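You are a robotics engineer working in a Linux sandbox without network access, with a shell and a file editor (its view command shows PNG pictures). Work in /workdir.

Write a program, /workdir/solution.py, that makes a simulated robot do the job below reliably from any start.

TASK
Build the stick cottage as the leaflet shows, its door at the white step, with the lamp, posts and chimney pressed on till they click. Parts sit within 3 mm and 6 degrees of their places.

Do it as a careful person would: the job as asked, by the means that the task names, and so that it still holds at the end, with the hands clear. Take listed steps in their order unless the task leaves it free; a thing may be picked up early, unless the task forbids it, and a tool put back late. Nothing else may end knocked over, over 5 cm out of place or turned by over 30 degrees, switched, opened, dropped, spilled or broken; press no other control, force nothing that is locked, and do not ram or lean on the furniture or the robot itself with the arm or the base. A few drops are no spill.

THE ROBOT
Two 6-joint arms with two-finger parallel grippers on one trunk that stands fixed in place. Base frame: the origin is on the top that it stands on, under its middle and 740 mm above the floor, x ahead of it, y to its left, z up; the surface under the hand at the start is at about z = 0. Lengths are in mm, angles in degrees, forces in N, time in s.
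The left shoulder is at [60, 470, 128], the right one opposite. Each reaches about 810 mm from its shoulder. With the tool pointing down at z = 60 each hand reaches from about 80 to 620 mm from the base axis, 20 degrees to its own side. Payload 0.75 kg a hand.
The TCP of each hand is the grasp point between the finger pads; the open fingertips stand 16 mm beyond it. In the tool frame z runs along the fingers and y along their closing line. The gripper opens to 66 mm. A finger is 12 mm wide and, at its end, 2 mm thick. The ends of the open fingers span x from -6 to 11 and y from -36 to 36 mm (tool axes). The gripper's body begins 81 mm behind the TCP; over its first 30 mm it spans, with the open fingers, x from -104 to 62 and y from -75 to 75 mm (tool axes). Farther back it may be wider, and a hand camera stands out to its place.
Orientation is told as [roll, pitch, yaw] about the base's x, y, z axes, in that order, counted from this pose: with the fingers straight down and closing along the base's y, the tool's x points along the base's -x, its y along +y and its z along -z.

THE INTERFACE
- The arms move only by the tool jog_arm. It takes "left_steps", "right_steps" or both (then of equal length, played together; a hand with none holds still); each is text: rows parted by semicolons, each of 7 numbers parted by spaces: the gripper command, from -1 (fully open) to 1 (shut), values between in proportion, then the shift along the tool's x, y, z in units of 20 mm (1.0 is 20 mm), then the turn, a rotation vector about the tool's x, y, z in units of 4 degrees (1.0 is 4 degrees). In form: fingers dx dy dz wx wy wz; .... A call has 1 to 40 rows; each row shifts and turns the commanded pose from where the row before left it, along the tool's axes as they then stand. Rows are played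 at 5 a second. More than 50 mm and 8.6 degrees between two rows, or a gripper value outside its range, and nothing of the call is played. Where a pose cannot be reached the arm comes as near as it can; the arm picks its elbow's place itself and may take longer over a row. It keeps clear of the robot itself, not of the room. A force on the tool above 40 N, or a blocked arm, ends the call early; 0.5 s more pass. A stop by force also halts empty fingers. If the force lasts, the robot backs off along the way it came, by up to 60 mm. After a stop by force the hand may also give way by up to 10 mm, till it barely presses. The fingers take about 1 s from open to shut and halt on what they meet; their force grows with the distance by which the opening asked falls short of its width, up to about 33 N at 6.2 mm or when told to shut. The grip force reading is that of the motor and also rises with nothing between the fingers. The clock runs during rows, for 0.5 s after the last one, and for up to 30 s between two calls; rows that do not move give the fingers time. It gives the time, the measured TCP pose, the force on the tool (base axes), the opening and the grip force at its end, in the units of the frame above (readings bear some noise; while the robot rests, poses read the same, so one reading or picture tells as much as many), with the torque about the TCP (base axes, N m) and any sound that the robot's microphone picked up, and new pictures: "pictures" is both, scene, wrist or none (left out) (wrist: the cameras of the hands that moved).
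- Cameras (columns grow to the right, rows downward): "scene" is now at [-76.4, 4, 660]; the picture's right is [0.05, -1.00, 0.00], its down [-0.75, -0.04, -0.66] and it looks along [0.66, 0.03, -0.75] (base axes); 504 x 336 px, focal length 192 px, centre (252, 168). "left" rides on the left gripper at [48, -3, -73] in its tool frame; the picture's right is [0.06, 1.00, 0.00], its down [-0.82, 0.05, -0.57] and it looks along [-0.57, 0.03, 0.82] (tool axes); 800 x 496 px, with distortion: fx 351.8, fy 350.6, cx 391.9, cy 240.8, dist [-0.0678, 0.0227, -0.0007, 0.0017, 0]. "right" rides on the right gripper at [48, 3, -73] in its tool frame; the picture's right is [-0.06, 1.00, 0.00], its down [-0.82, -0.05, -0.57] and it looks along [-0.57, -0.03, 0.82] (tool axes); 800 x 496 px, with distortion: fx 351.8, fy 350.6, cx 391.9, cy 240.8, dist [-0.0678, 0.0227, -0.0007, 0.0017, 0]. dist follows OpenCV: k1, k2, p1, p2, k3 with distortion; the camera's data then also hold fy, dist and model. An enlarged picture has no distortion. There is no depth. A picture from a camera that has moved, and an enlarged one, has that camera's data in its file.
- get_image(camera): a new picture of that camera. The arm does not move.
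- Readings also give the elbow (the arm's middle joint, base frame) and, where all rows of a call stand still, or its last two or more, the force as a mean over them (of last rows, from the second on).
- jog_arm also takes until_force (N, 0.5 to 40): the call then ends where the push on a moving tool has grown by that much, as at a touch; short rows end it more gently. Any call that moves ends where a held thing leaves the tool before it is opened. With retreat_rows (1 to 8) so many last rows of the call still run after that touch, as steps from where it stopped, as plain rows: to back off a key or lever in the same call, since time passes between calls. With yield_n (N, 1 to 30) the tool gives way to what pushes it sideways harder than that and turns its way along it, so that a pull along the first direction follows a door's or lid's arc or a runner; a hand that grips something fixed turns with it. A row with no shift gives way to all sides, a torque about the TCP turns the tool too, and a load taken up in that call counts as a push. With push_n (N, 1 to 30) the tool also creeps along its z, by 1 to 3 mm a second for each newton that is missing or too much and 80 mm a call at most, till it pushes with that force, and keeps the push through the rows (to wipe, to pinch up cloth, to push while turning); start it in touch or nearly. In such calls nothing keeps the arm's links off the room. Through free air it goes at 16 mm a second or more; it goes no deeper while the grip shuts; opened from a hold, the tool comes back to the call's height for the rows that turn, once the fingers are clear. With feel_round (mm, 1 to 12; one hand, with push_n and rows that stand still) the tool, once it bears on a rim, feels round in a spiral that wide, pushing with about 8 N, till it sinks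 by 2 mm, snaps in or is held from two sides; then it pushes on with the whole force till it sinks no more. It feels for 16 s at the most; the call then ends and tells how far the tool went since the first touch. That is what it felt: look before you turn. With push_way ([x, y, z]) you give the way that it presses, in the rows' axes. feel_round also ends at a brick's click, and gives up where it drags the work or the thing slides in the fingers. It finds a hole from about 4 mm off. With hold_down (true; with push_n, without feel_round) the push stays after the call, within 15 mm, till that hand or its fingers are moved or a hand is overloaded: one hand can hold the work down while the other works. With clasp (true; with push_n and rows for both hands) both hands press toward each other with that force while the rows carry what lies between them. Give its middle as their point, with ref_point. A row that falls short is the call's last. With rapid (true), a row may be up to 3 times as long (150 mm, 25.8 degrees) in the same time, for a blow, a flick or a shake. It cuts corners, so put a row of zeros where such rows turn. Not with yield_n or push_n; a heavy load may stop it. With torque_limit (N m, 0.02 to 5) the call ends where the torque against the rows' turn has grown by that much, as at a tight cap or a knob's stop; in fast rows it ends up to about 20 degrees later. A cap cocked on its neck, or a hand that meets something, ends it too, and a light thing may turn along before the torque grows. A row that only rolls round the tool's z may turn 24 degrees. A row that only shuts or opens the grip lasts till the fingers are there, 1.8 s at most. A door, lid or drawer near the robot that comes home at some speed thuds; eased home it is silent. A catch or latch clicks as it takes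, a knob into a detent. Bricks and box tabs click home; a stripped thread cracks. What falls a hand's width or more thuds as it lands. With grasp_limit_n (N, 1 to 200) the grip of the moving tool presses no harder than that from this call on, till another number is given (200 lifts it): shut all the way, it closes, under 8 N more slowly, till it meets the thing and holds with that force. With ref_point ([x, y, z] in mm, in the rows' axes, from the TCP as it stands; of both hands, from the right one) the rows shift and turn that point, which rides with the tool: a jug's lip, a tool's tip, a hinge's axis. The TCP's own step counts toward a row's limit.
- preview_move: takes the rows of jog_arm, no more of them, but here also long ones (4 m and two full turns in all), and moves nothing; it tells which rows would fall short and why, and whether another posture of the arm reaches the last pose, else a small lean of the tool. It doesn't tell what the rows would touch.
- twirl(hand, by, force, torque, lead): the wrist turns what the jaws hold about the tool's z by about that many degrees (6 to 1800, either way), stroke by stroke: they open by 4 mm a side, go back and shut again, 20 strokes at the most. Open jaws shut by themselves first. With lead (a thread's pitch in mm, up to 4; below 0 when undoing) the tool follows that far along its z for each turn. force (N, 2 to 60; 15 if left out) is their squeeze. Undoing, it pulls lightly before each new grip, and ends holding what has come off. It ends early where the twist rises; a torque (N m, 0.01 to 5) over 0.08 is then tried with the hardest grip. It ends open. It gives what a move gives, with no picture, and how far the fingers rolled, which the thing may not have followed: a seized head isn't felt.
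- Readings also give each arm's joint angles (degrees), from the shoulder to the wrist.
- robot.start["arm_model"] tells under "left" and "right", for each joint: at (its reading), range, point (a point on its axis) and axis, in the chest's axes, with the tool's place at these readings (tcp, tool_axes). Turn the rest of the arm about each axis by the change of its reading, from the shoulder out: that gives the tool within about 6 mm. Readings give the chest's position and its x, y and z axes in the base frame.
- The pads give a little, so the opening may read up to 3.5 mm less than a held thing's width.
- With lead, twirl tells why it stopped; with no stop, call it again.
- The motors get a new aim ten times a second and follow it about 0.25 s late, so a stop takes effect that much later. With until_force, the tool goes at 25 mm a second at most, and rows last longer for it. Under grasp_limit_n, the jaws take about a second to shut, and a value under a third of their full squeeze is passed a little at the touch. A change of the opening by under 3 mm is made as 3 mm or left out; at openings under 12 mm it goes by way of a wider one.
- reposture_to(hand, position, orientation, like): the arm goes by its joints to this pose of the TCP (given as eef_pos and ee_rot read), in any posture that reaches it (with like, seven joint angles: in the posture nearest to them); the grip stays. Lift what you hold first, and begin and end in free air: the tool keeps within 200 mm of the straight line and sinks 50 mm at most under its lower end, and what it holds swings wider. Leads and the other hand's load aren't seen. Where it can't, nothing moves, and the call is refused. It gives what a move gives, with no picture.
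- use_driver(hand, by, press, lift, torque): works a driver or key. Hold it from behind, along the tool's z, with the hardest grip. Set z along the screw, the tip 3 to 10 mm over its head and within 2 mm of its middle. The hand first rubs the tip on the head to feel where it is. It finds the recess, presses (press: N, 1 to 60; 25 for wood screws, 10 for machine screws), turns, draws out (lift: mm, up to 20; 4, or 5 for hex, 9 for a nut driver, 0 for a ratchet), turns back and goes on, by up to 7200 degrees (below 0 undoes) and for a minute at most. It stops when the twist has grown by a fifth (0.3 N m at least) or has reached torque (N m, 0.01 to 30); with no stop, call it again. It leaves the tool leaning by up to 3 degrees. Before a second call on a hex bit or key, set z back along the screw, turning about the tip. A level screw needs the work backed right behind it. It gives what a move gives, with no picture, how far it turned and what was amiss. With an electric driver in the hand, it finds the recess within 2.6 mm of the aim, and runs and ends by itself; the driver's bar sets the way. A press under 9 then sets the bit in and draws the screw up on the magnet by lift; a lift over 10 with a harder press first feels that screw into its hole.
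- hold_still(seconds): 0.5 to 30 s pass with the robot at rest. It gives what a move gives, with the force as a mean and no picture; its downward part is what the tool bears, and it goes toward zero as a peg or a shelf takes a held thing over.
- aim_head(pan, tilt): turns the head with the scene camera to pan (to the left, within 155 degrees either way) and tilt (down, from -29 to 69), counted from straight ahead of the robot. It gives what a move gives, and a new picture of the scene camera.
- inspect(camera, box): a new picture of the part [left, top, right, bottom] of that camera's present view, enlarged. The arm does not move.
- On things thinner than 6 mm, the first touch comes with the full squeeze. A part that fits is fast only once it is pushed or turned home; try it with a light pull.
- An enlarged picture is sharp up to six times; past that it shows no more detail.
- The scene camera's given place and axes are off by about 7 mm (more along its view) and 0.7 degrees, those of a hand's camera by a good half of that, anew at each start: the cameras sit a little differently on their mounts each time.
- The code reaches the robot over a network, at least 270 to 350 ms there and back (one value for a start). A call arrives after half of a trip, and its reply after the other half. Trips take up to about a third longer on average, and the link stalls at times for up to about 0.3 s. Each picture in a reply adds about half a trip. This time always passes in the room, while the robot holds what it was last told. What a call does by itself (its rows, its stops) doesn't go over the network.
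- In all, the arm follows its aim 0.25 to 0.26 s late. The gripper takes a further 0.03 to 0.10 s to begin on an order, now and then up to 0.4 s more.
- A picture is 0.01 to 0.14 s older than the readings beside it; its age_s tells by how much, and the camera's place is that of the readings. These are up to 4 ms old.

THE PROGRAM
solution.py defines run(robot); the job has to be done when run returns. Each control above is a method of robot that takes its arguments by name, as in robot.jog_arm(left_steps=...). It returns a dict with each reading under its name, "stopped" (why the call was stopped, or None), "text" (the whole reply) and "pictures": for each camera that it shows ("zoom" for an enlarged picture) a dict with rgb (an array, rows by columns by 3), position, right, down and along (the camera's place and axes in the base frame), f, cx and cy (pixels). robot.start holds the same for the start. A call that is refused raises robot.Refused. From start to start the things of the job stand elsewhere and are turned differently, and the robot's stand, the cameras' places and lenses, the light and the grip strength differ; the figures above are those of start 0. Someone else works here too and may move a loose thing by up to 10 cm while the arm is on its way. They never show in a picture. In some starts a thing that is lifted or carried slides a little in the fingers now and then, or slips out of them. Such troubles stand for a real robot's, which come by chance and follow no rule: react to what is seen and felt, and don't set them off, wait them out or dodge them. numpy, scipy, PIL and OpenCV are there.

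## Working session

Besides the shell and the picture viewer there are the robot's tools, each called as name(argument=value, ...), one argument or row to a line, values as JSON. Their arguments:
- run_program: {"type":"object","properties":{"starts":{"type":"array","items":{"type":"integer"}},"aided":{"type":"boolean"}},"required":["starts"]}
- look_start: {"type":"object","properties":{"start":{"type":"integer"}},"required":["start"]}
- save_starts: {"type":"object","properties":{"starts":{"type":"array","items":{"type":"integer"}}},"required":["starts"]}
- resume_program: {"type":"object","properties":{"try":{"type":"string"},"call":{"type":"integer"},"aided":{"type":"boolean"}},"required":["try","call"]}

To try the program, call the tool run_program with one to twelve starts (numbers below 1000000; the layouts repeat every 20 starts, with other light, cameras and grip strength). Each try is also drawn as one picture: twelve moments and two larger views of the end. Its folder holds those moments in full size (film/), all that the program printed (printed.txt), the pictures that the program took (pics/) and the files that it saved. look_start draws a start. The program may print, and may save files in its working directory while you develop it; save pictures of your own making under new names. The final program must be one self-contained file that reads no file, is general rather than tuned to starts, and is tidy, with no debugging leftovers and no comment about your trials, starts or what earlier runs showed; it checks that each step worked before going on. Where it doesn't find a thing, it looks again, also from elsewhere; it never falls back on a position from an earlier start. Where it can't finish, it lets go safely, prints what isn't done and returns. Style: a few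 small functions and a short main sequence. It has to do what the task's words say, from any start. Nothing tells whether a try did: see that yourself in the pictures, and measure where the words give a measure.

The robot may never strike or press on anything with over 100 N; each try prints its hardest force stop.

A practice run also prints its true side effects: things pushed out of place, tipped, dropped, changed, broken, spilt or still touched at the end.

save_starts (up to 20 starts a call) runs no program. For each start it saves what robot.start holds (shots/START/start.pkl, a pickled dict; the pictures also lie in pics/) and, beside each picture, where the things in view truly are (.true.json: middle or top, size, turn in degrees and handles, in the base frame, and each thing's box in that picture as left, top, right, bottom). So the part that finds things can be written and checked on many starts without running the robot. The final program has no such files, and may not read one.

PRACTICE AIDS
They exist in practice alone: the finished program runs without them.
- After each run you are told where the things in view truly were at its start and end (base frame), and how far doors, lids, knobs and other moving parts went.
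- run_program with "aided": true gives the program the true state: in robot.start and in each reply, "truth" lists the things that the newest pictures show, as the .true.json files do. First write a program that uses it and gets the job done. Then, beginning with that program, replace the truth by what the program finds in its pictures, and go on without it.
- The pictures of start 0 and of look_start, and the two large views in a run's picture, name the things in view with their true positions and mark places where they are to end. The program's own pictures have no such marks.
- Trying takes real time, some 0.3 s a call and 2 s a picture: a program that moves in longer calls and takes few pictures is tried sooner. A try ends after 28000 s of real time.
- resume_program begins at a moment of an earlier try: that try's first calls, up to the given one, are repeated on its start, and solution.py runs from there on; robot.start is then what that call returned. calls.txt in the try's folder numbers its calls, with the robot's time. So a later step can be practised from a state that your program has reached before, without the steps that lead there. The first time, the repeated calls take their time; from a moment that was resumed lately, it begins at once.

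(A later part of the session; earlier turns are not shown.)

resume_program(
  try="030_start4",
  call=423,
  aided=true,
)

```text
start 4: the program ran to its end; ended at 815 s after 39 calls; force stops 1, the hardest at 40 N; side effects: none; picture: runs/035_start4/film.png
truly, at the start (base frame, mm): cottage plot middle [364.0, 80.0, 29.0], turned -90.0 degrees; plain wall middle [426.0, 385.0, 54.0], turned 0.0 degrees; window wall middle [309.0, 325.0, 54.0], turned 0.0 degrees; window wall middle [426.0, -235.0, 54.0], turned 0.0 degrees; door wall middle [309.0, -235.0, 54.0], turned 0.0 degrees; cottage roof middle [409.0, -115.0, 50.0], turned -90.0 degrees; battery puck lamp middle [274.0, -70.0, 32.0], turned -90.0 degrees; grooved post middle [319.0, 205.0, 59.0], turned -90.0 degrees; grooved post middle [409.0, 205.0, 59.0], turned -90.0 degrees; grooved post middle [319.0, 260.0, 59.0], turned -90.0 degrees; grooved post middle [409.0, 260.0, 59.0], turned -90.0 degrees; chimney stack middle [274.0, -155.0, 34.0], turned -90.0 degrees; blue craft board middle [364.0, 80.0, 16.0], turned -90.0 degrees; stick cottage leaflet middle [638.0, -18.0, 133.0], turned -89.0 degrees
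truly, at the end (base frame, mm): cottage plot middle [347.0, 68.0, 29.0], turned -84.0 degrees; window wall middle [342.0, 114.0, 68.0], turned 6.0 degrees; window wall middle [351.0, 23.0, 68.0], turned 5.0 degrees; door wall middle [302.0, 63.0, 68.0], turned 96.0 degrees; cottage roof middle [346.0, 67.0, 125.0], turned -85.0 degrees; battery puck lamp middle [347.0, 68.0, 46.0], turned -83.0 degrees; grooved post middle [306.0, 19.0, 63.0], turned -85.0 degrees; grooved post middle [396.0, 28.0, 63.0], turned -84.0 degrees; grooved post middle [298.0, 109.0, 63.0], turned -84.0 degrees; grooved post middle [387.0, 118.0, 63.0], turned -84.0 degrees; chimney stack middle [349.0, 36.0, 160.0], turned -85.0 degrees; blue craft board middle [364.0, 80.0, 16.0], turned -90.0 degrees; stick cottage leaflet middle [638.0, -18.0, 133.0], turned -89.0 degrees
4, 10.6, 1.7] T [-0.09, 0.02, -0.07]
      !! 777.3 None ['heard: snap'] w 17.4
    press 16 off [-0.59 -0.22 -0.1  -0.97 -0.33 -0.21] lag [ 0.04  0.71  0.08 -0.12  0.06  0.14] F [-6.2, -7.5, 0.1] T [0.19, -0.11, -0.04]
     plot plot [-16.88 -11.4    5.75] 1 0.83
     plot roof [-17.9  -12.78   5.15] 1 0.78
 roof on plot [-1.14 -1.26 75.07  0.04 -0.02 -0.6 ] clicks 1
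    press 16 off [-0.23 -0.08 -0.21 -0.92 -0.24  0.03] lag [ 0.07  0.84  0.16 -0.17  0.08  0.13] F [-4.8, -5.8, 1.2] T [0.15, -0.04, -0.04]
     plot plot [-16.93 -11.5    5.7 ] 1 0.85
     plot roof [-17.95 -12.89   5.19] 1 0.78
 roof on plot [-1.14 -1.28 75.08  0.04 -0.02 -0.51] clicks 1
    press 21 off [-0.3  -0.01 -0.35 -0.84 -0.03 -0.06] lag [ 0.08  0.75  0.29 -0.22 -0.    0.04] F [-1.9, -2.5, 2.0] T [0.1, 0.07, -0.06]
     plot plot [-17.02 -11.53   5.69] 1 0.83
     plot roof [-18.03 -12.88   5.21] 1 0.78
 roof on plot [-1.12 -1.25 75.08  0.05 -0.02 -0.48] clicks 1
      !! 792.2 None ['heard: pop'] w 17.4
    press 21 off [-0.1  -0.02 -0.42 -0.66  0.04 -0.05] lag [ 0.09  0.85  0.1  -0.24  0.2   0.18] F [1.6, 1.1, 5.0] T [-0.01, 0.04, -0.06]
     plot plot [-17.05 -11.62   5.66] 1 0.84
     plot roof [-18.   -12.88   5.25] 1 0.78
 roof on plot [-1.05 -1.16 75.08  0.05 -0.01 -0.41] clicks 0
    press 27 off [-0.33 -0.1  -0.51 -0.57  0.04 -0.1 ] lag [ 0.01  0.89  0.06 -0.08  0.21  0.07] F [2.1, 3.4, 6.3] T [-0.14, 0.08, 0.01]
     plot plot [-17.1  -11.69   5.64] 1 0.84
     plot roof [-18.1  -12.95   5.2 ] 1 0.78
 roof on plot [-1.09 -1.15 75.08  0.06 -0.01 -0.45] clicks 0
    press 27 off [-0.17 -0.   -0.54 -0.37  0.05 -0.08] lag [ 0.05  0.93 -0.04 -0.16  0.33  0.14] F [3.1, 3.0, 6.0] T [-0.1, 0.05, 0.0]
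     plot plot [-17.13 -11.72   5.66] 1 0.83
     plot roof [-18.1  -13.02   5.21] 1 0.77
 roof on plot [-1.07 -1.2  75.08  0.06 -0.01 -0.45] clicks 0
      !! 806.2 stopped in row 5 (right hand): the force on the tool passed its limit at 40 N (the readings are from after the stop); the commanded pose is now the measured one ['heard: pop'] w 16.7
    press 33 off [-0.38 -2.4  -8.28 -1.29  0.27 -0.09] lag [ 0.    0.52 -0.5   0.33  0.17  0.08] F [-2.5, -4.6, -4.8] T [0.04, -0.04, 0.0]
     plot plot [-17.13 -11.81   5.7 ] 1 0.84
     plot roof [-18.46 -13.38   5.53] 1 0.62
 roof on plot [-1.45 -1.43 75.1   0.07 -0.   -0.16] clicks -1
     plot plot [-17.14 -11.82   5.69] 1 0.83
     plot roof [-17.87 -13.52   5.46] 1 0.78
end roof on plot [-0.86 -1.62 75.11  0.07 -0.   -0.23] clicks -1
```

```bash
cd /workdir && ls && ls dev && wc -l dev/*.py && cat mk lg && ls runs | tail -20
```

```text
dev
dev_bak_0930
lg
mk
pics
py
runs
shots
solution.py
start0
arm0.py
base0.py
calib.py
dbg.py
e1.py
e2.py
e3.py
e4.py
e5.py
e6.py
e_lib.py
exp_servo.py
geo.py
hooks.py
kin0.py
lib0.py
load.py
mont.py
n.py
off.py
p1_geometry.py
p2_shapes.py
p3_vision.py
p4_hand.py
p5_site.py
p6_job.py
pic.py
plot.py
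r1.py
r2.py
v1.py
vis0.py
x1.py
x2.py
x3.py
    19 dev/arm0.py
     8 dev/base0.py
    49 dev/calib.py
    12 dev/dbg.py
    52 dev/e1.py
    99 dev/e2.py
    34 dev/e3.py
    43 dev/e4.py
    12 dev/e5.py
     5 dev/e6.py
    58 dev/e_lib.py
    43 dev/exp_servo.py
    15 dev/geo.py
    72 dev/hooks.py
    25 dev/kin0.py
   137 dev/lib0.py
     3 dev/load.py
    11 dev/mont.py
    11 dev/n.py
     4 dev/off.py
    53 dev/p1_geometry.py
    66 dev/p2_shapes.py
   266 dev/p3_vision.py
   247 dev/p4_hand.py
   165 dev/p5_site.py
   195 dev/p6_job.py
     4 dev/pic.py
    16 dev/plot.py
    37 dev/r1.py
    51 dev/r2.py
  1064 dev/v1.py
   104 dev/vis0.py
    59 dev/x1.py
    47 dev/x2.py
    11 dev/x3.py
  3097 total
#!/bin/bash
cd /workdir/dev; cat p1_geometry.py p2_shapes.py p3_vision.py p4_hand.py hooks.py p5_site.py p6_job.py > v1.py; cat v1.py "$@" > ../solution.py
#!/bin/bash
# condensed log
python3 - "$@" <<'P'
import sys,re
for d in sys.argv[1:]:
    print('#####',d); n=0; m=0; out=''
    for l in open(f'/workdir/runs/{d}/printed.txt'):
        l=re.sub(r'\s+',' ',l).replace('[ ','[').strip()
        if l.startswith('by reading'): n+=1; continue
        if l.startswith('by sight'): m+=1; continue
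        if l.startswith('plot'):
            if float(l.split()[-1])<0.42: out+=' {'+l+'}'
            continue
        if l.startswith('held change'):
            v=[float(x) for x in re.findall(r'-?\d+\.\d*',l)]
            if max(map(abs,v[:6]))>1.8 or v[6]<0.42: out+=' {'+l+'}'
            continue
        if n: out+=f' <{n}/{m}>'; n=m=0
        l=re.sub(r'-?\d+\.\d+',lambda x:x.group() if l.startswith(('seen','FINAL','held','plot')) and ']' not in l[x.end():] else f'{float(x.group()):.1f}',l)
        if l.startswith('====='): print(out); out=l[6:]+':'; continue
        if l.startswith('seen'): out+=' seen'+l.split(']')[1]; continue
        if l.startswith(('at grasp','ends','down','in by')) : continue
        if l.startswith(('press','ease')):
            v=[float(x) for x in re.findall(r'-?\d+\.\d*',l)]
            out+=f' p{v[0]:.0f}'+(f'({v[4]:.1f},{v[5]:.1f})' if abs(v[4])+abs(v[5])>2.5 else '') if l[0]=='p' else ''; continue
        if l.startswith('!!'): out+=' !'+re.sub(r"!! \S+ (None )?|\['heard: |'\] w.*",'',l); continue
        if l.startswith(('in [','STIRRED')): out+=' '+' '.join(l.split()[:4])+']'; continue
        if l.startswith('FINAL'): out+=' FINAL '+l[l.index('['):]; continue
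        out+=' | '+(l[:200] if not l.startswith('held') else l.split(']')[1])
    print(out)
P
022_start3
023_start15
023_start3
023_start4
024_start15
024_start3
025_start15
025_start3
025_start4
026_start4
027_start15
028_start15
028_start4
029_start4
030_start4
031_start4
032_start15
033_start15
034_start15
035_start4
```

```bash
cd /workdir && cat dev/p1_geometry.py dev/p2_shapes.py
```

```text
"""Builds the stick cottage: lamp, four posts, four walls, roof and chimney, in the leaflet's order.

All places are in the frame of the craft board (origin under its middle, x away from the robot, z up
from the table). The cameras find their own place from the grid printed on the board, and the parts
are measured by fitting their edges in the pictures.
"""
from functools import cache

import cv2
import numpy as np
from numpy.linalg import inv, norm
from scipy.signal import fftconvolve
from scipy.spatial import ConvexHull
from scipy.spatial.transform import Rotation


# ---------------------------------------------------------------- poses

def frame(turn=np.eye(3), place=(0, 0, 0)):
    pose = np.eye(4)
    pose[:3, :3], pose[:3, 3] = turn, place
    return pose


def twist(v):
    """The pose for a shift (mm) and a rotation vector (degrees)."""
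    return frame(Rotation.from_rotvec(v[3:], degrees=True).as_matrix(), v[:3])


def at(x=0, y=0, z=0, yaw=0):
    return twist([x, y, z, 0, 0, yaw])


def step(a, b):
    """The shift and rotation vector that lead from pose a to pose b, in a's axes."""
    d = inv(a) @ b
    return np.r_[d[:3, 3], Rotation.from_matrix(d[:3, :3]).as_rotvec(degrees=True)]


def apart(a, b):
    """The same in the axes that both poses are given in."""
    return (step(a, b).reshape(2, 3) @ a[:3, :3].T).ravel()


def shifted(pose, change):
    """The pose shifted, and turned about its own origin, along the axes that it is given in."""
    return frame(twist(change)[:3, :3] @ pose[:3, :3], pose[:3, 3] + change[:3])


def moved(pose, points):
    return np.asarray(points) @ pose[:3, :3].T + pose[:3, 3]


# ---------------------------------------------------------------- shapes

def block(x0, x1, y0, y1, z0, z1):
    return [[(x0, y0, z), (x1, y0, z), (x1, y1, z), (x0, y1, z)] for z in (z0, z1)]


def square(width, z0, z1, x=0, y=0):
    return block(x - width / 2, x + width / 2, y - width / 2, y + width / 2, z0, z1)


def drum(*rims):
    angles = np.radians(np.arange(0, 360, 12))
    return [[(r * np.cos(a), r * np.sin(a), z) for a in angles] for r, z in rims]


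class Shape:
    """Convex solids, each spanned by two rims, with points spread along their edges."""

    def __init__(self, *solids, spacing=2.5):
        self.solids = solids = [np.array(s, float) for s in solids]
        self.corners = np.vstack([s.reshape(-1, 3) for s in solids])
        self.planes = [np.unique(ConvexHull(s.reshape(-1, 3)).equations.round(5), axis=0) for s in solids]
        edges = [(a, b) for s in solids for rim in s for a, b in zip(rim, np.roll(rim, 1, 0))]
        edges += [pair for s in solids if s.shape[1] <= 4 for pair in zip(*s)]
        points, tangents = [], []
        for a, b in edges:
            count = int(np.ceil(norm(b - a) / spacing))
            points += [a + (b - a) * (i + 0.5) / count for i in range(count)]
            tangents += [(b - a) / norm(b - a)] * count
        self.points, self.tangents = np.array(points), np.array(tangents)

    def hides(self, pose, eye, points, margin=-0.2):
        """Which lines of sight from the eye to the points pass through the shape, grown by margin."""
        eye, points = moved(inv(pose), eye), moved(inv(pose), points)
        hidden = np.zeros(len(points), bool)
        for planes in self.planes:
            rate = (points - eye) @ planes[:, :3].T + 1e-9
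            cross = (margin - planes[:, 3] - planes[:, :3] @ eye) / rate
            enter, leave = np.where(rate < 0, cross, 0).max(1), np.where(rate > 0, cross, 1).min(1)
            hidden |= (0 < enter) & (enter < np.minimum(leave, 1))
        return hidden

    def gap(self, pose, points):
        """About how far the nearest of the points is from the shape; below zero inside it."""
        points = moved(inv(pose), points)
        return min((points @ planes[:, :3].T + planes[:, 3]).max(1).min() for planes in self.planes)


BOARD_HALF, BOARD_TOP = np.array([150, 370]), 19
GRID_PITCH, GRID_PHASE = 20, np.array([0, 10])
POST_RACKS = [(45, 125), (-45, 125), (45, 180), (-45, 180)]
WALL_RACKS = [(62, 305), (-55, 245), (62, -315), (-55, -315)]
RACKS = Shape(*[square(27, 19, 31, x, y) for x, y in POST_RACKS],
              *[block(x - 46, x + 46, y - 7.5, y + 7.5, 19, 31) for x, y in WALL_RACKS])
PLOT = Shape(square(132.2, 0, 13.8), block(-65.2, -50.1, -16, 16, 13.8, 17.6), spacing=4)
LAMP = Shape(drum((20.2, 0), (20.2, 15.3)), drum((17.3, 15.3), (11, 23.5)))
POST = Shape(square(16, 0.4, 9.6), square(8, 9.6, 79.3),
             *[square(5.5, 9.6, 79.3, x, y) for x in (-5.2, 5.2) for y in (-5.2, 5.2)])
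WALL = Shape(block(-40.4, 40.4, -2, 2, 0, 70))
CHIMNEY = Shape(square(17.6, 0, 27), square(20.6, 27, 30), spacing=1.5)
ROOF = Shape(*[[[(side * 56.8, y, 9.5), (side * 55.7, y, 7.9), (0, y, 45), (0, y, 47.4)] for y in (-56.8, 56.8)]
               for side in (-1, 1)],
             [[(-52.5, y, 9.3), (52.5, y, 9.3), (0, y, 45.4)] for y in (-52.9, 52.9)],
             block(-3, 3, -19, 55.3, 41, 61), square(24, 35, 51, 0, -31), square(7.1, 51, 60, 0, -31))
```

```bash
cd /workdir && cat dev/p3_vision.py
```

```text
# ---------------------------------------------------------------- vision

class View:
    """A picture with its lens; pose is the camera's place in the board's frame once that is known."""

    def __init__(self, picture, pose=None):
        self.rgb = np.asarray(picture["rgb"], np.float32)
        self.focal = picture["f"]
        self.lens = np.array([[self.focal, 0, picture["cx"]],
                              [0, picture.get("fy", self.focal), picture["cy"]], [0, 0, 1]], float)
        self.dist = np.array(picture.get("dist", np.zeros(5)), float)
        axes = np.array([picture["right"], picture["down"], picture["along"]]).T
        self.read = frame(Rotation.from_matrix(axes).as_matrix(), picture["position"])
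        self.pose = self.read if pose is None else pose
        red, _, blue = cv2.split(cv2.GaussianBlur(self.rgb, (0, 0), 1.5))
        blueness = np.where(red < 200, np.log((blue + 8) / (red + 8)), -1)
        self.warmth = np.percentile(blueness, 98.5) - blueness
        self.blue = self.warmth < 0.15
        soft = cv2.GaussianBlur(np.sqrt(self.rgb + 10), (0, 0), 0.8)
        self.slopes = [cv2.Scharr(soft, -1, *axis) / 32 for axis in ((1, 0), (0, 1))]

    def pixels(self, points):
        """Where points of the board's frame show; those out of view lie far off the picture."""
        p = moved(inv(self.pose), points)
        x, y = np.clip(p[:, :2] / np.maximum(p[:, 2:], 1e-3), -1.6, 1.6).T
        k1, k2, p1, p2, k3 = self.dist
        r = x * x + y * y
        gain = 1 + r * (k1 + r * (k2 + r * k3))
        bent = np.c_[x * gain + 2 * p1 * x * y + p2 * (r + 2 * x * x), y * gain + p1 * (r + 2 * y * y) + 2 * p2 * x * y]
        return bent * np.diag(self.lens)[:2] + self.lens[:2, 2]

    def rays(self, pixels):
        """Lines of sight in the camera's axes."""
        flat = cv2.undistortPointsIter(np.asarray(pixels, float).reshape(-1, 1, 2), self.lens, self.dist,
                                       None, None, (cv2.TERM_CRITERIA_COUNT, 12, 0)).reshape(-1, 2)
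        return np.c_[flat, np.ones(len(flat))]

    def on_level(self, pixels, z):
        """The points at height z that show at these pixels."""
        ways = self.rays(pixels) @ self.pose[:3, :3].T
        return self.pose[:3, 3] + ways * (z - self.pose[2, 3]) / np.minimum(ways[:, 2:], -1e-3)

    def samples(self, spacing):
        """Points at the board's height that show at evenly spread pixels, and how far their colour is from its blue."""
        rows, columns = np.mgrid[:self.rgb.shape[0]:spacing, :self.rgb.shape[1]:spacing].reshape(2, -1)
        return self.on_level(np.c_[columns, rows], BOARD_TOP), self.warmth[rows, columns]

    def inside(self, pixels, border=4):
        return ((pixels > border) & (pixels < np.array(self.rgb.shape[1::-1]) - 1 - border)).all(1)


def grid_pieces(view):
    """Pieces of the printed grid: rays to their points, the piece of each point, and the board axis
    that it runs along."""
    width = 1.4
    x = np.arange(-6, 7)
    bell = np.exp(-x * x / 2 / width ** 2) / (width * np.sqrt(2 * np.pi))
    kernels = [bell, bell * x / width ** 2, bell * (x * x - bell @ (x * x)) / width ** 4]
    grey = np.log(view.rgb.mean(2) + 10)
    gx, gy, xx, yy, xy = [cv2.sepFilter2D(grey, -1, kernels[i], kernels[j])
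                          for i, j in ((1, 0), (0, 1), (2, 0), (0, 2), (1, 1))]
    unevenness = np.hypot((xx - yy) / 2, xy)
    ridge = np.maximum(unevenness - (xx + yy) / 2, 1e-9)
    angle = np.arctan2(2 * xy, xx - yy) / 2
    offset = (gy * np.cos(angle) - gx * np.sin(angle)) / ridge
    board = cv2.erode(view.blue.astype(np.uint8), np.ones((7, 7)), borderValue=0) > 0
    if board.sum() < 3000:
        return None
    line = board & (abs(offset) < 0.55) & (ridge > 0.4 * np.percentile(ridge[board], 95)) & (unevenness > 0.35 * ridge)
    rows, columns = np.nonzero(line)
    tangent = np.c_[np.cos(angle[line]), np.sin(angle[line])]
    pixels = np.c_[columns, rows] + tangent[:, ::-1] * [-1, 1] * offset[line][:, None]
    rays = view.rays(pixels)
    normals = np.cross(rays, view.rays(pixels + tangent)) @ view.pose[:3, :3].T
    along = (abs(normals[:, 1]) < abs(normals[:, 0])).astype(int)
    piece = np.zeros(len(rays), int)
    for axis in (0, 1):
        spots = rows[along == axis], columns[along == axis]
        mask = np.zeros(line.shape, np.uint8)
        mask[spots] = 1
        piece[along == axis] = 2 * cv2.connectedComponents(cv2.dilate(mask, np.ones((2, 2))))[1][spots] + axis
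    long = np.bincount(piece)[piece] >= 10
    return (rays[long], np.unique(piece[long], return_inverse=True)[1], along[long]) if long.sum() > 200 else None


def lock_on_grid(pose, rays, piece, along):
    """A rough camera pose, up to whole cells: its turn from the lines' directions, its height from their
    spacing and its place from their phase."""
    pose = pose.copy()
    moments = np.zeros((piece.max() + 1, 3, 3))
    np.add.at(moments, piece, rays[:, :, None] * rays[:, None, :])
    spread, axes = np.linalg.eigh(moments)
    ways = np.eye(3)[along[np.unique(piece, return_index=True)[1]]]
    trust = np.minimum(spread[:, 1] / np.percentile(spread[:, 1], 80), 1)
    for scale in (0.2, 0.15, 0.1, 0.07, 0.05, 0.03, 0.03, 0.02, 0.02):
        normals = axes[:, :, 0] @ pose[:3, :3].T
        miss, slope = (normals * ways).sum(1), np.cross(normals, ways)
        weighted = slope.T * trust / (1 + (miss / scale) ** 2) ** 2
        turn = np.linalg.solve(weighted @ slope + 1e-3 * np.eye(3), -weighted @ miss)
        pose[:3, :3] = Rotation.from_rotvec(turn).as_matrix() @ pose[:3, :3]
    some = slice(None, None, len(rays) // 500 + 1)
    heights = (pose[2, 3] - BOARD_TOP) * np.linspace(0.85, 1.15, 61)
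    found = []
    for tilt in np.mgrid[-3:4, -2:3].reshape(2, -1).T * 0.8:
        tilted = shifted(pose, np.r_[0, 0, 0, tilt, 0])
        sights = rays[some] @ tilted[:3, :3].T
        spots = (sights * np.eye(3)[1 - along[some]]).sum(1) / -sights[:, 2]
        waves = np.exp(2j * np.pi / GRID_PITCH * heights[:, None] * spots) @ np.eye(2)[1 - along[some]]
        best = abs(waves).sum(1).argmax()
        tilted[2, 3] = BOARD_TOP + heights[best]
        tilted[:2, 3] += wrapped(GRID_PHASE - np.angle(waves[best]) / 2 / np.pi * GRID_PITCH - pose[:2, 3])
        found.append((abs(waves[best]).sum(), tilted))
    return max(found, key=lambda each: each[0])[1]


def wrapped(length):
    return (length + GRID_PITCH / 2) % GRID_PITCH - GRID_PITCH / 2


def settle_on_grid(pose, rays, along, focal):
    """The camera pose near this one that puts the points on the grid, the share of them that it does, and
    its covariance (mm and degrees, in the board's axes)."""
    across = np.eye(3)[1 - along]
    for scale in (5, 4, 3, 2, 1.5, 1, 1, 0.7, 0.7, 0.7):
        sights = rays @ pose[:3, :3].T
        depth = (BOARD_TOP - pose[2, 3]) / sights[:, 2]
        spots = sights * depth[:, None]
        slope = across - np.outer((sights * across).sum(1) / sights[:, 2], [0, 0, 1])
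        in_pixels = focal / depth / norm(slope, axis=1)
        miss = wrapped(((spots + pose[:3, 3]) * across).sum(1) - GRID_PHASE[1 - along]) * in_pixels
        slope = np.c_[slope, np.radians(np.cross(spots, slope))] * in_pixels[:, None]
        weighted = slope.T / (1 + (miss / scale) ** 2) ** 2
        spread = inv(weighted @ slope + 1e-3 * np.eye(6))
        pose = shifted(pose, -spread @ weighted @ miss)
    share = min(np.mean(abs(miss[along == axis]) < 1) if (along == axis).sum() > 40 else 0 for axis in (0, 1))
    return pose, share, 10 * spread


def cover(eye, spots, things, margin=0):
    """Which lines of sight these things, grown by margin, stand in."""
    return np.any([shape.hides(pose, eye, spots, margin) for shape, pose in things], axis=0)


def right_cell(view, things):
    """The shift by whole cells after which the blue in the picture lies where the board should be bare."""
    spots, warmth = view.samples(14)

    def wrongly_blue(shift):
        bare = spots[warmth < 0.15] + shift
        return np.sum((abs(bare[:, :2]) > BOARD_HALF).any(1) | cover(view.pose[:3, 3] + shift, bare, things)) + norm(shift) / 5

    return min((np.array([i, j, 0]) * GRID_PITCH for i in range(-2, 3) for j in range(-2, 3)), key=wrongly_blue)


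def locate(view, things=None):
    """Corrects the camera's pose by the grid and gives its covariance, or None if the grid isn't made out.
    With things to go by, the pose may be some cells off beforehand."""
    pieces = grid_pieces(view)
    if pieces is None:
        return None
    rays, _, along = pieces
    pose, share, spread = settle_on_grid(view.pose, rays, along, view.focal)
    if things or share < 0.8:
        pose, share, spread = settle_on_grid(lock_on_grid(view.pose, *pieces), rays, along, view.focal)
    view.share = share  #dbg
    if share < 0.8 or norm(step(view.pose, pose)[3:]) > 12:
        return None
    view.pose = pose
    if things:
        view.pose = at(*right_cell(view, things)) @ pose
    return spread


def enlarge(robot, camera, view, centre, radius):
    """An enlarged picture of the surroundings of a point, from the camera that took this view."""
    half = radius * view.focal / norm(centre - view.pose[:3, 3])
    size = np.array(view.rgb.shape[1::-1])
    half = np.minimum(half * size / size[1], size / 2)
    middle = np.clip(view.pixels([centre])[0], half, size - half)
    box = [int(edge) for edge in (*(middle - half), *(middle + half))]
    return View(robot.inspect(camera=camera, box=box)["pictures"]["zoom"], view.pose)


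def edge_marks(view, shape, pose, pivot, others, reach):
    """For each visible edge point: how it moves across its edge (pixels per mm and degree about the pivot),
    and the offsets and strengths of the picture's edges that lie within reach (mm) of it."""
    points, eye = moved(pose, shape.points), view.pose[:3, 3]
    pixels = view.pixels(points)
    tangent = view.pixels(moved(pose, shape.points + shape.tangents)) - pixels
    scale = view.focal / norm(points - eye, axis=1)
    seen = view.inside(pixels) & (norm(tangent, axis=1) > 0.12 * scale) & ~shape.hides(pose, eye, points)
    for other, place in others:
        seen &= ~other.hides(place, eye, points)
    if not seen.any():
        return np.zeros((0, 6)), np.zeros((0, 6)), np.zeros((0, 6))
    points, pixels, tangent = points[seen], pixels[seen], tangent[seen] / norm(tangent[seen], axis=1)[:, None]
    normal = tangent[:, ::-1] * [-1, 1]
    slope = np.array([((view.pixels(moved(pivot @ twist(0.1 * unit) @ inv(pivot), points)) - pixels) * normal).sum(1) / 0.1
                      for unit in np.eye(6)]).T
    span = int(np.clip(reach * scale[seen].mean(), 5, 40))
    path = (pixels[:, None] + np.arange(-span, span + 1)[:, None] * normal[:, None]).astype(np.float32)
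    gx, gy = [cv2.remap(s, path[..., 0], path[..., 1], cv2.INTER_LINEAR) for s in view.slopes]
    across, lengthwise = [norm(gx * d[:, :1, None] + gy * d[:, 1:, None], axis=2) for d in (normal, tangent)]
    before, here, after = across[:, :-2], across[:, 1:-1], across[:, 2:]
    strength = np.maximum(here - 1.5 * lengthwise[:, 1:-1] - 0.05, 0) * ((here > before) & (here >= after))
    offset = np.arange(1 - span, span) + (before - after) / np.minimum(2 * (before - 2 * here + after), -1e-6)
    best = np.argsort(-strength, axis=1)[:, :6]
    strength = np.take_along_axis(strength, best, 1)
    return slope, np.take_along_axis(offset, best, 1).clip(-span, span), strength / (strength + 0.4)


def fit(shape, pose, doubt, views, others=(), pivot=np.eye(4)):
    """Fits the shape's edges to the views. doubt is how far it may lie from pose (mm and degrees, along the
    axes of pivot, a frame on the shape). Gives the pose, and the share of its edges that were found there."""
    doubt, change, share = np.array(doubt, float), np.zeros(6), 0
    first = pose
    for tries, widths in ((80, (5, 3.5, 2.5, 1.8, 1.3, 1, 1)), (1, (1.5, 1, 0.8, 0.8)), (1, (1, 0.7, 0.7))):
        reach = 2 + (tries > 1) * 2 * (doubt[:3].max() + doubt[3:].max() / 2)
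        marks = [edge_marks(view, shape, pose, pose @ pivot, others, reach) for view in views]
        slope, offset, strength = map(np.vstack, zip(*marks))
        if len(slope) < 12:
            return first, 0
        trials = np.random.default_rng(0).normal(size=(tries, 6)) * doubt * np.linspace(0, 1.3, tries)[:, None]
        for width in widths:
            match = strength * np.exp(-0.5 * ((offset - (trials @ slope.T)[..., None]) / width) ** 2)
            total = match.sum(2) + 0.08
            weighted = slope.T * (match.sum(2) / total)[:, None] * 0.3 / width ** 2
            pull = ((match * offset).sum(2) / total) @ slope * 0.3 / width ** 2 - change / doubt ** 2
            trials = np.linalg.solve(weighted @ slope + np.diag(doubt ** -2), pull[..., None])[..., 0]
        best = (0.3 * np.log(total).sum(1) - 0.5 * (((trials + change) / doubt) ** 2).sum(1)).argmax()
        change, share = change + trials[best], np.mean(total[best] > 0.2)
        pose = pose @ pivot @ twist(trials[best]) @ inv(pivot)
    return pose, share


def evidence(view, others, spacing):
    """Spots on the board with 1 where something that is none of the others hides it, and -1 where it is bare."""
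    spots, warmth = view.samples(spacing)
    unknown = (abs(spots[:, :2]) < BOARD_HALF - 4).all(1) & ~cover(view.pose[:3, 3], spots, others, 2.5)
    return spots, np.where(warmth < 0.15, -1, unknown & (warmth > 0.42))


def misfit(view, shape, pose, others):
    """The share of the picture around the shape that doesn't go with its outline."""
    spots, sign = evidence(view, others, 5)
    inner, outer, near = [shape.hides(pose, view.pose[:3, 3], spots, margin) for margin in (-1.5, 1.5, 8)]
    return np.sum(inner & (sign < 0) | near & ~outer & (sign > 0)) / max(np.sum(near & (sign != 0)), 1)


def search(view, shape, poses, others):
    """Slides the shape's outline in each of the poses over what the others don't account for. Gives the poses
    shifted to where they cover most of it."""
    spacing = 2
    spots, sign = evidence(view, others, spacing)
    size = -(-np.array(view.rgb.shape[:2]) // spacing)
    found = []
    for pose in poses:
        for _ in range(2):
            outline = shape.hides(pose, view.pose[:3, 3], spots).reshape(size).astype(np.float32)
            match = fftconvolve(sign.reshape(size), outline[::-1, ::-1])
            shift = (np.unravel_index(match.argmax(), match.shape) - size + 1)[::-1] * spacing
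            middle = moved(pose, shape.corners.mean(0))
            pose = at(*view.on_level(view.pixels([middle]) + shift, middle[2])[0] - middle) @ pose
        found.append((match.max(), pose))
    best = max(score for score, _ in found)
    return [pose for score, pose in found if score > max(0.85 * best, 10)]
```

```bash
cd /workdir && cat dev/p4_hand.py dev/hooks.py
```

```text
# ---------------------------------------------------------------- arms

JOINTS = [0, 1, 3, 4, 5, 6]
SAG = np.array([0, 0.8, 0.6, 0, 0, 0])
STIFFNESS = np.array([80, 265, 227, 45, 60, 14])
DOWN = frame(np.diag([-1, 1, -1]))
TIP = at(3.3, 0, 16.4)
WIDE = 66


def finger_solids(opening, length):
    t, w = length / 37.5, opening / 2
    rims = (-5, 5, w, w + 1.5, 0), (-5 - 12 * t, 5 + 7.6 * t, w + 3 * t, w + 1.5 + 15.8 * t, -length)
    return [[[(x0, side * y0, z), (x1, side * y0, z), (x1, side * y1, z), (x0, side * y1, z)] for x0, x1, y0, y1, z in rims]
            for side in (-1, 1)]


@cache
def gripper(opening):
    """Fingers, slides, body and camera, in the frame of the point between the fingertips."""
    slides = [block(-30, 23, side * (opening / 2 + 3), side * (opening / 2 + 33), -98, -55) for side in (-1, 1)]
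    return Shape(*finger_solids(opening, 60), *slides, block(-107, 59, -75, 75, -130, -98), block(30, 65, -22, 22, -120, -94), spacing=5)


class Chain:
    """The kinematics of one arm, up to the point between the fingertips, in the base frame."""

    def __init__(self, model, chest):
        self.zero, self.range, self.point, self.axis = [np.array(model[key], float)[JOINTS]
                                                        for key in ("at", "range", "point", "axis")]
        self.point += chest
        self.axis /= norm(self.axis, axis=1)[:, None]
        axes = Rotation.from_matrix(np.transpose(model["tool_axes"])).as_matrix()
        self.tip = frame(axes, np.add(model["tcp"], chest)) @ TIP

    def forward(self, angles):
        """The pose, and how it changes with each joint."""
        pose, axes, points = np.eye(4), [], []
        turns = Rotation.from_rotvec(self.axis * (angles - self.zero)[:, None], degrees=True).as_matrix()
        for axis, point, turn in zip(self.axis, self.point, turns):
            axes.append(pose[:3, :3] @ axis)
            points.append(moved(pose, point))
            pose = pose @ frame(turn, point - turn @ point)
        pose = pose @ self.tip
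        return pose, np.radians(np.c_[np.cross(axes, pose[:3, 3] - points), axes].T)

    def solve(self, goal, angles):
        """The joint angles near these that reach the goal, or None."""
        for _ in range(25):
            pose, slope = self.forward(angles)
            miss = np.r_[goal[:3, 3] - pose[:3, 3], Rotation.from_matrix(goal[:3, :3] @ pose[:3, :3].T).as_rotvec()]
            change = np.linalg.lstsq(slope, miss, rcond=None)[0]
            angles = (angles + change / max(1, abs(change).max() / 30)).clip(*self.range.T)
            if abs(change).max() < 0.01:
                return angles
        return None


def eased(count):
    t = np.arange(1, count + 1) / count
    return t - np.sin(2 * np.pi * t) / 4 / np.pi


def rows_for(way, mm, degrees):
    return int(np.ceil(max(norm(way[:3]) / mm, norm(way[3:]) / degrees, 0.01)))


class Hand:
    """One arm with its camera. Its pose is that of the fingertips, in the board's frame. The errors of its
    six joint readings and of the board's place are learnt from every picture of the grid."""

    def __init__(self, robot, name, base):
        self.robot, self.name, self.base = robot, name, base
        self.chain = Chain(robot.start["arm_model"][name], robot.start["chest position"])
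        self.opening, self.heading, self.other, self.clicks = WIDE, np.zeros(6), None, 0
        self.errors, self.doubt = np.zeros(9), np.diag([2, 0.7, 0.7, 3, 3, 3, 15, 15, 1]) ** 2
        self.note(robot.start)
        self.view = View(robot.start["pictures"][name])
        self.view.pose = inv(self.read) @ self.view.read
        fingers, _ = fit(Shape(*finger_solids(WIDE, 37.5)), np.eye(4), [3, 3, 3, 0.3, 0.3, 0.3], [self.view])
        self.eye = inv(fingers) @ self.view.pose

    def note(self, reply):
        self.reply, self.width = reply, reply[self.name + "_gripper_width"]
        turn = Rotation.from_euler("xyz", reply[self.name + "_ee_rot"], degrees=True).as_matrix()
        self.read = frame(turn, reply[self.name + "_eef_pos"]) @ DOWN @ TIP
        joints = np.array(reply[self.name + "_joint angles"])[JOINTS]
        finer = self.chain.solve(self.read, joints)
        self.angles = joints if finer is None else finer

    @property
    def pose(self):
        return self.pose_at(self.angles)

    @property
    def slack(self):
        """How far friction lets each joint trail its aim."""
        return np.array([0.3, 0.0013 * norm(self.read[:2, 3] - self.chain.point[1, :2]), 0.33, 0.15, 0.2, 0.33])

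    def pose_at(self, angles, more_error=0):
        errors = self.errors + more_error
        return at(*errors[6:]) @ self.base @ self.chain.forward(angles + errors[:6])[0]

    def angles_for(self, pose, near=None):
        """The joint angles for a pose, near the given ones or else in the usual posture. None if out of reach."""
        pose = inv(at(*self.errors[6:]) @ self.base) @ pose
        if near is None:
            x, y = pose[:2, 3] - self.chain.point[1, :2]
            waist, yaw = np.degrees([np.arctan2(y, x), np.arctan2(-pose[1, 0], -pose[0, 0])]) * self.chain.axis[0, 2]
            near = np.array([waist, 20, 70, 0, 90, (waist - yaw + 180) % 360 - 180])
        angles = self.chain.solve(pose, near + self.errors[:6])
        return None if angles is None else angles - self.errors[:6]

    def elbow_at(self, pose):
        """How far the elbow is bent with the hand at this pose; below zero if the arm doesn't reach it well."""
        angles = self.angles_for(pose)
        return -1 if angles is None or abs(angles[5]) > 150 or abs(angles[4]) < 15 else angles[2]

    def raised(self, angles, z):
        """The joint angles with the fingertips taken up to z; at full stretch the shoulder alone does that."""
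        pose = self.pose_at(angles)
        rise = max(z - pose[2, 3], 0)
        upright = self.angles_for(at(z=rise) @ pose, angles)
        if upright is not None and upright[2] > 30:
            return upright
        return angles - np.eye(6)[1] * rise / abs(self.chain.forward(angles)[1][2, 1])

    def look(self, things=None):
        """A picture of the hand's camera, whose grid corrects the errors. Its place must be roughly known
        unless there are things to go by."""
        camera = self.pose @ self.eye
        self.view = View(self.robot.get_image(camera=self.name)["pictures"][self.name], camera)
        spread = locate(self.view, things)
        self.view.on_grid = False
        if spread is not None:
            miss = apart(camera, self.view.pose)
            slope = np.array([apart(camera, self.pose_at(self.angles, 0.01 * unit) @ self.eye) for unit in np.eye(9)]).T / 0.01
            weight = inv(slope @ self.doubt @ slope.T + spread + np.diag([0.2] * 3 + [0.06] * 3) ** 2)
            self.view.on_grid = miss @ weight @ miss < 150
            if miss @ weight @ miss > 40: print('      look', self.name, miss, np.sqrt(np.diag(spread)), round(miss @ weight @ miss, 1))  #dbg
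        else: print('      no grid', self.name)  #dbg
        if self.view.on_grid:
            gain = self.doubt @ slope.T @ weight
            self.errors = self.errors + gain @ miss
            self.doubt = self.doubt - gain @ slope @ self.doubt + np.diag([0.01] * 3 + [0.03] * 3 + [0.1] * 3) ** 2
        self.view.pose = self.pose @ self.eye
        return self.view

    def play(self, steps, **options):
        rows = [np.r_[1 - 2 * self.opening / WIDE, s[:3] / 20, s[3:] / 4] for s in steps]
        text = "; ".join(" ".join(f"{value:.5f}" for value in row) for row in rows)
        reply = self.robot.jog_arm(**{self.name + "_steps": text}, **options)
        self.note(reply)
        self.other.note(reply)
        self.clicks += reply["text"].count("snap") - reply["text"].count("pop")
        if reply['stopped'] or 'heard' in reply['text']: print('      !!', reply['time'], reply['stopped'], [l for l in reply['text'].split('\n') if 'heard' in l], 'w', self.width)  #dbg

    def grip(self, opening, **options):
        self.opening = opening
        self.play([np.zeros(6)] * 3, **options)

    def drive(self, aims, **options):
        """Plays the changes between these aims of the joints. False if it was stopped."""
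        poses = [self.chain.forward(aim - SAG)[0] @ inv(TIP) for aim in aims]
        self.aim, steps = aims[-1], []
        for start, end in zip(poses, poses[1:]):
            way = step(start, end)
            count = rows_for(way, 45, 8)
            steps += [step(twist(way * i / count), twist(way * (i + 1) / count)) for i in range(count)]
        steps += [np.zeros(6)] * 2
        for first in range(0, len(steps), 40):
            self.play(steps[first:first + 40], **options)
            if self.reply["stopped"]:
                return False
        return True

    def follow(self, path, **options):
        """Moves through these joint angles. Each joint that turns back is led by its slack."""
        slack = self.slack
        turned, aims = self.angles, [self.angles + slack * self.heading]
        for angles in path:
            moving = abs(angles - turned) > 0.06
            self.heading, turned = np.where(moving, np.sign(angles - turned), self.heading), np.where(moving, angles, turned)
            aims.append(angles + slack * self.heading)
        return self.drive(aims, **options)

    def swing(self, *stops):
        """Moves by the joints through these angles."""
        path = [self.angles]
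        for end in stops:
            start = path[-1]
            path += [start + (end - start) * t for t in eased(rows_for(step(self.pose_at(start), self.pose_at(end)), 25, 5))]
        return self.follow(path[1:])

    def path(self, poses):
        path = [self.angles]
        for pose in poses:
            path.append(self.angles_for(pose, path[-1]))
            if path[-1] is None:
                raise Trouble(f"the {self.name} arm does not reach that far")
        return path[1:]

    def go(self, *goals, pace, **options):
        """Moves along straight lines, by about pace mm or degrees a row."""
        poses = [self.pose]
        for goal in goals:
            start, way = poses[-1], step(poses[-1], goal)
            poses += [start @ twist(way * t) for t in eased(rows_for(way, pace, pace))]
        return self.follow(self.path(poses[1:]), **options)

    def come_in(self, goal, way):
        """Backs off and eases in to the goal along way, every joint from the side that it will go on from.
        Friction then leaves the same error each time, which a second call takes out."""
        end, back = self.path([goal, at(*-12 * np.array(way)) @ goal])
        back = back - end
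        aside = np.where(back > 0.3, 0.7, -0.7)
        out = [self.angles + back / 2, end + back + aside / 2, end + back + aside, end + back + aside]
        was = self.angles, self.heading  #dbg
        done = self.follow(out + [end + back * t ** 1.6 + aside * max(1.25 * t - 0.25, 0) ** 1.6 for t in np.linspace(0.9, 0, 10)])
        LOG.append(('in', self.name, *was, end, back, self.angles, self.heading))  #dbg
        return done

    def push(self, forces, point):
        """Bends the joints' springs so that a point of the hand pushes with each of these forces (N) in turn."""
        pose, slope = self.chain.forward(self.angles + self.errors[:6])
        slope = slope[:3] + np.cross(slope[3:].T, pose[:3, :3] @ point).T
        bend = np.degrees(np.degrees(slope) / 1000 / STIFFNESS)
        lead = -np.sign(bend[2]) * self.slack * [0, 1, 1, 0, 0, 0]
        return self.drive([self.aim, *(self.angles + lead + np.array(forces) @ bend)])

    def press(self, force, point):
        """A short push straight down; a long one would let things creep sideways."""
        return self.push([(0, 0, -force * share) for share in (0.3, 0.7, 1, 1, 1, 0.4, 0)], point)

    def stir(self, force, point):
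        """Pulls to all sides in turn while pushing down lightly."""
        turn = np.linspace(0, 4 * np.pi, 17)
        size = force * np.minimum(turn, turn[::-1]).clip(0, 1)
        return self.push(np.c_[size * np.cos(turn), size * np.sin(turn), np.full(17, -3)], point)


class Trouble(Exception):
    """The job can't go on."""


class Lost(Trouble):
    """The part isn't where it was thought to be."""


# ---------------------------------------------------------------- dev hooks
import pickle
np.set_printoptions(precision=2, suppress=True, linewidth=200)
LOG = []
def overlay(view,items,others=(),scale=1,crop=None,size=None):
    I=cv2.resize(view.rgb.astype(np.uint8),None,fx=scale,fy=scale,interpolation=cv2.INTER_CUBIC); allp=[]
    for (shape,pose),col in zip(items,[(0,255,0),(255,0,255),(0,255,255),(255,255,0)]*6):
        P=moved(pose,shape.points); eye=view.pose[:3,3]; ok=~shape.hides(pose,eye,P)
        for o,pl in others: ok&=~o.hides(pl,eye,P)
        px=view.pixels(P); ok&=view.inside(px); allp.append(px[ok])
        for u in px[ok]: cv2.circle(I,tuple(int(round(x)) for x in ((u+.5)*scale-.5)*16),int(14*max(1,scale/2.5)),col,-1,cv2.LINE_AA,4)
    if crop and len(allp[0]):
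        lo,hi=allp[0].min(0),allp[0].max(0); c=(lo+hi)/2*scale; r=max(hi-lo)*scale/2+crop*scale
        I=cv2.getRectSubPix(I,(int(2*r),int(2*r)),tuple(float(x) for x in c))
    if size: I=cv2.resize(I,(size,int(size*I.shape[0]/I.shape[1])),interpolation=cv2.INTER_AREA)
    return I
def snap(name,I): cv2.imwrite(name+'.png',I[...,::-1])
def six(p): return step(np.eye(4),p)
def state(tag,h):
    r=h.reply; extra=[l for l in r['text'].split('\n') if not l.startswith(('left_','right_','time','chest','head')) and 'joints allow' not in l]
    print(f"{tag} t={r['time']} {six(h.pose)[:3]} rot {six(h.pose@inv(DOWN))[3:]} F {r[h.name+'_contact_force']} w {h.width} g {r[h.name+'_grasp_force']} elbow {h.angles[2]:.0f}",r['stopped'] or '',' | '.join(extra)[:300])
VERBOSE = False
COUNT = [0]
def keep(name, views, items, others=()):
    COUNT[0] += 1
    I = [overlay(v, items, others) for v in views]
    I = [cv2.resize(i, (int(i.shape[1] * 496 / i.shape[0]), 496)) for i in I]
    cv2.imwrite(f'k{COUNT[0]:03d}_{name.replace(" ", "_")}.jpg', np.hstack(I)[..., ::-1], [1, 88])
def dump(name, view, pose, others):
    COUNT[0] += 1
    d = {**view.__dict__, 'slopes': None, 'blue': None, 'rgb': view.rgb.astype(np.uint8)}
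    pickle.dump((name, d, pose, [(s.solids, p) for s, p in others]), open(f'd{COUNT[0]:03d}_{name.replace(" ", "_")}.pkl', 'wb'))
def truth(site, keys):
    T = site.robot.get_image(camera='scene').get('truth', [])
    print('  truth', [(t['name'], t['centre'], t['yaw'], t['tilt']) for t in T if any(k in t['name'] for k in keys)])
def pack(view):
    return {**{k: view.__dict__[k] for k in ('focal', 'lens', 'dist', 'pose')}, 'rgb': cv2.imencode('.jpg', view.rgb.astype(np.uint8), [1, 96])[1]}
SETS = []
def collect(tag, site, part, views):
    SETS.append(dict(tag=tag, name=part.name, views=[pack(v) for v in views], pose=part.pose, base=part.base.name, plot=site.plot.pose,
                     parts=[(p.name, p.pose) for p in site.parts], built=list(site.built), hands=[(h.name, round(h.width), h.pose) for h in site.hands.values()], grasp=part.grasp, hand=part.hand))
    if tag == 'final': pickle.dump(SETS, open('sets.pkl', 'wb'))
def unpack(d):
    pic = dict(rgb=cv2.imdecode(d['rgb'], 1), f=d['focal'], fy=d['lens'][1, 1], cx=d['lens'][0, 2], cy=d['lens'][1, 2], dist=d['dist'], right=[1, 0, 0], down=[0, 1, 0], along=[0, 0, 1], position=[0, 0, 0])
    return View(pic, d['pose'])
def save_state(site, tag):
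    t = site.robot.hold_still(seconds=0.5)['time']
    print('  STATE', tag, t)
    pickle.dump(dict(time=t, parts={p.name: (p.pose, p.place, p.grasp, p.held) for p in site.parts}, built=list(site.built), scene=pack(site.scene),
                     hands={n: {k: getattr(h, k) for k in ('errors', 'doubt', 'eye', 'base', 'heading', 'opening', 'clicks', 'chain', 'name')} | {'chain': h.chain.__dict__} for n, h in site.hands.items()}),
                open(f'state_{tag.replace(" ", "_")}.pkl', 'wb'))
def load_state(robot, d):
    site = Site.__new__(Site); site.robot, site.parts, site.built = robot, kit(), []
    site.plot, *site.todo = site.parts
    for p in site.parts:
        if p.name in d['parts']: p.pose, p.place, p.grasp, p.held = d['parts'][p.name]
    for name, place in d['built']:
        p = next(p for p in site.todo if p.name == name); p.place = place; site.add(p)
    site.scene, site.hands, reply = unpack(d['scene']), {}, robot.hold_still(seconds=0.5)
    for n, v in d['hands'].items():
        h = site.hands[n] = Hand.__new__(Hand); h.__dict__.update(v); h.robot = robot
        h.chain = Chain.__new__(Chain); h.chain.__dict__.update(v['chain']); h.note(reply); h.aim = h.angles + h.slack * h.heading
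    site.hands['left'].other, site.hands['right'].other = site.hands['right'], site.hands['left']
    for h in site.hands.values(): h.look()
    return site
def torques(h):
    slope = np.degrees(h.chain.forward(h.angles)[1])
    force, torque = h.reply[h.name + "_contact_force"], h.reply[h.name + "_torque"]
    torque = torque - np.cross(h.read[:3, :3] @ TIP[:3, 3] / 1000, force)
    return force @ slope[:3] / 1000 + torque @ slope[3:]
```

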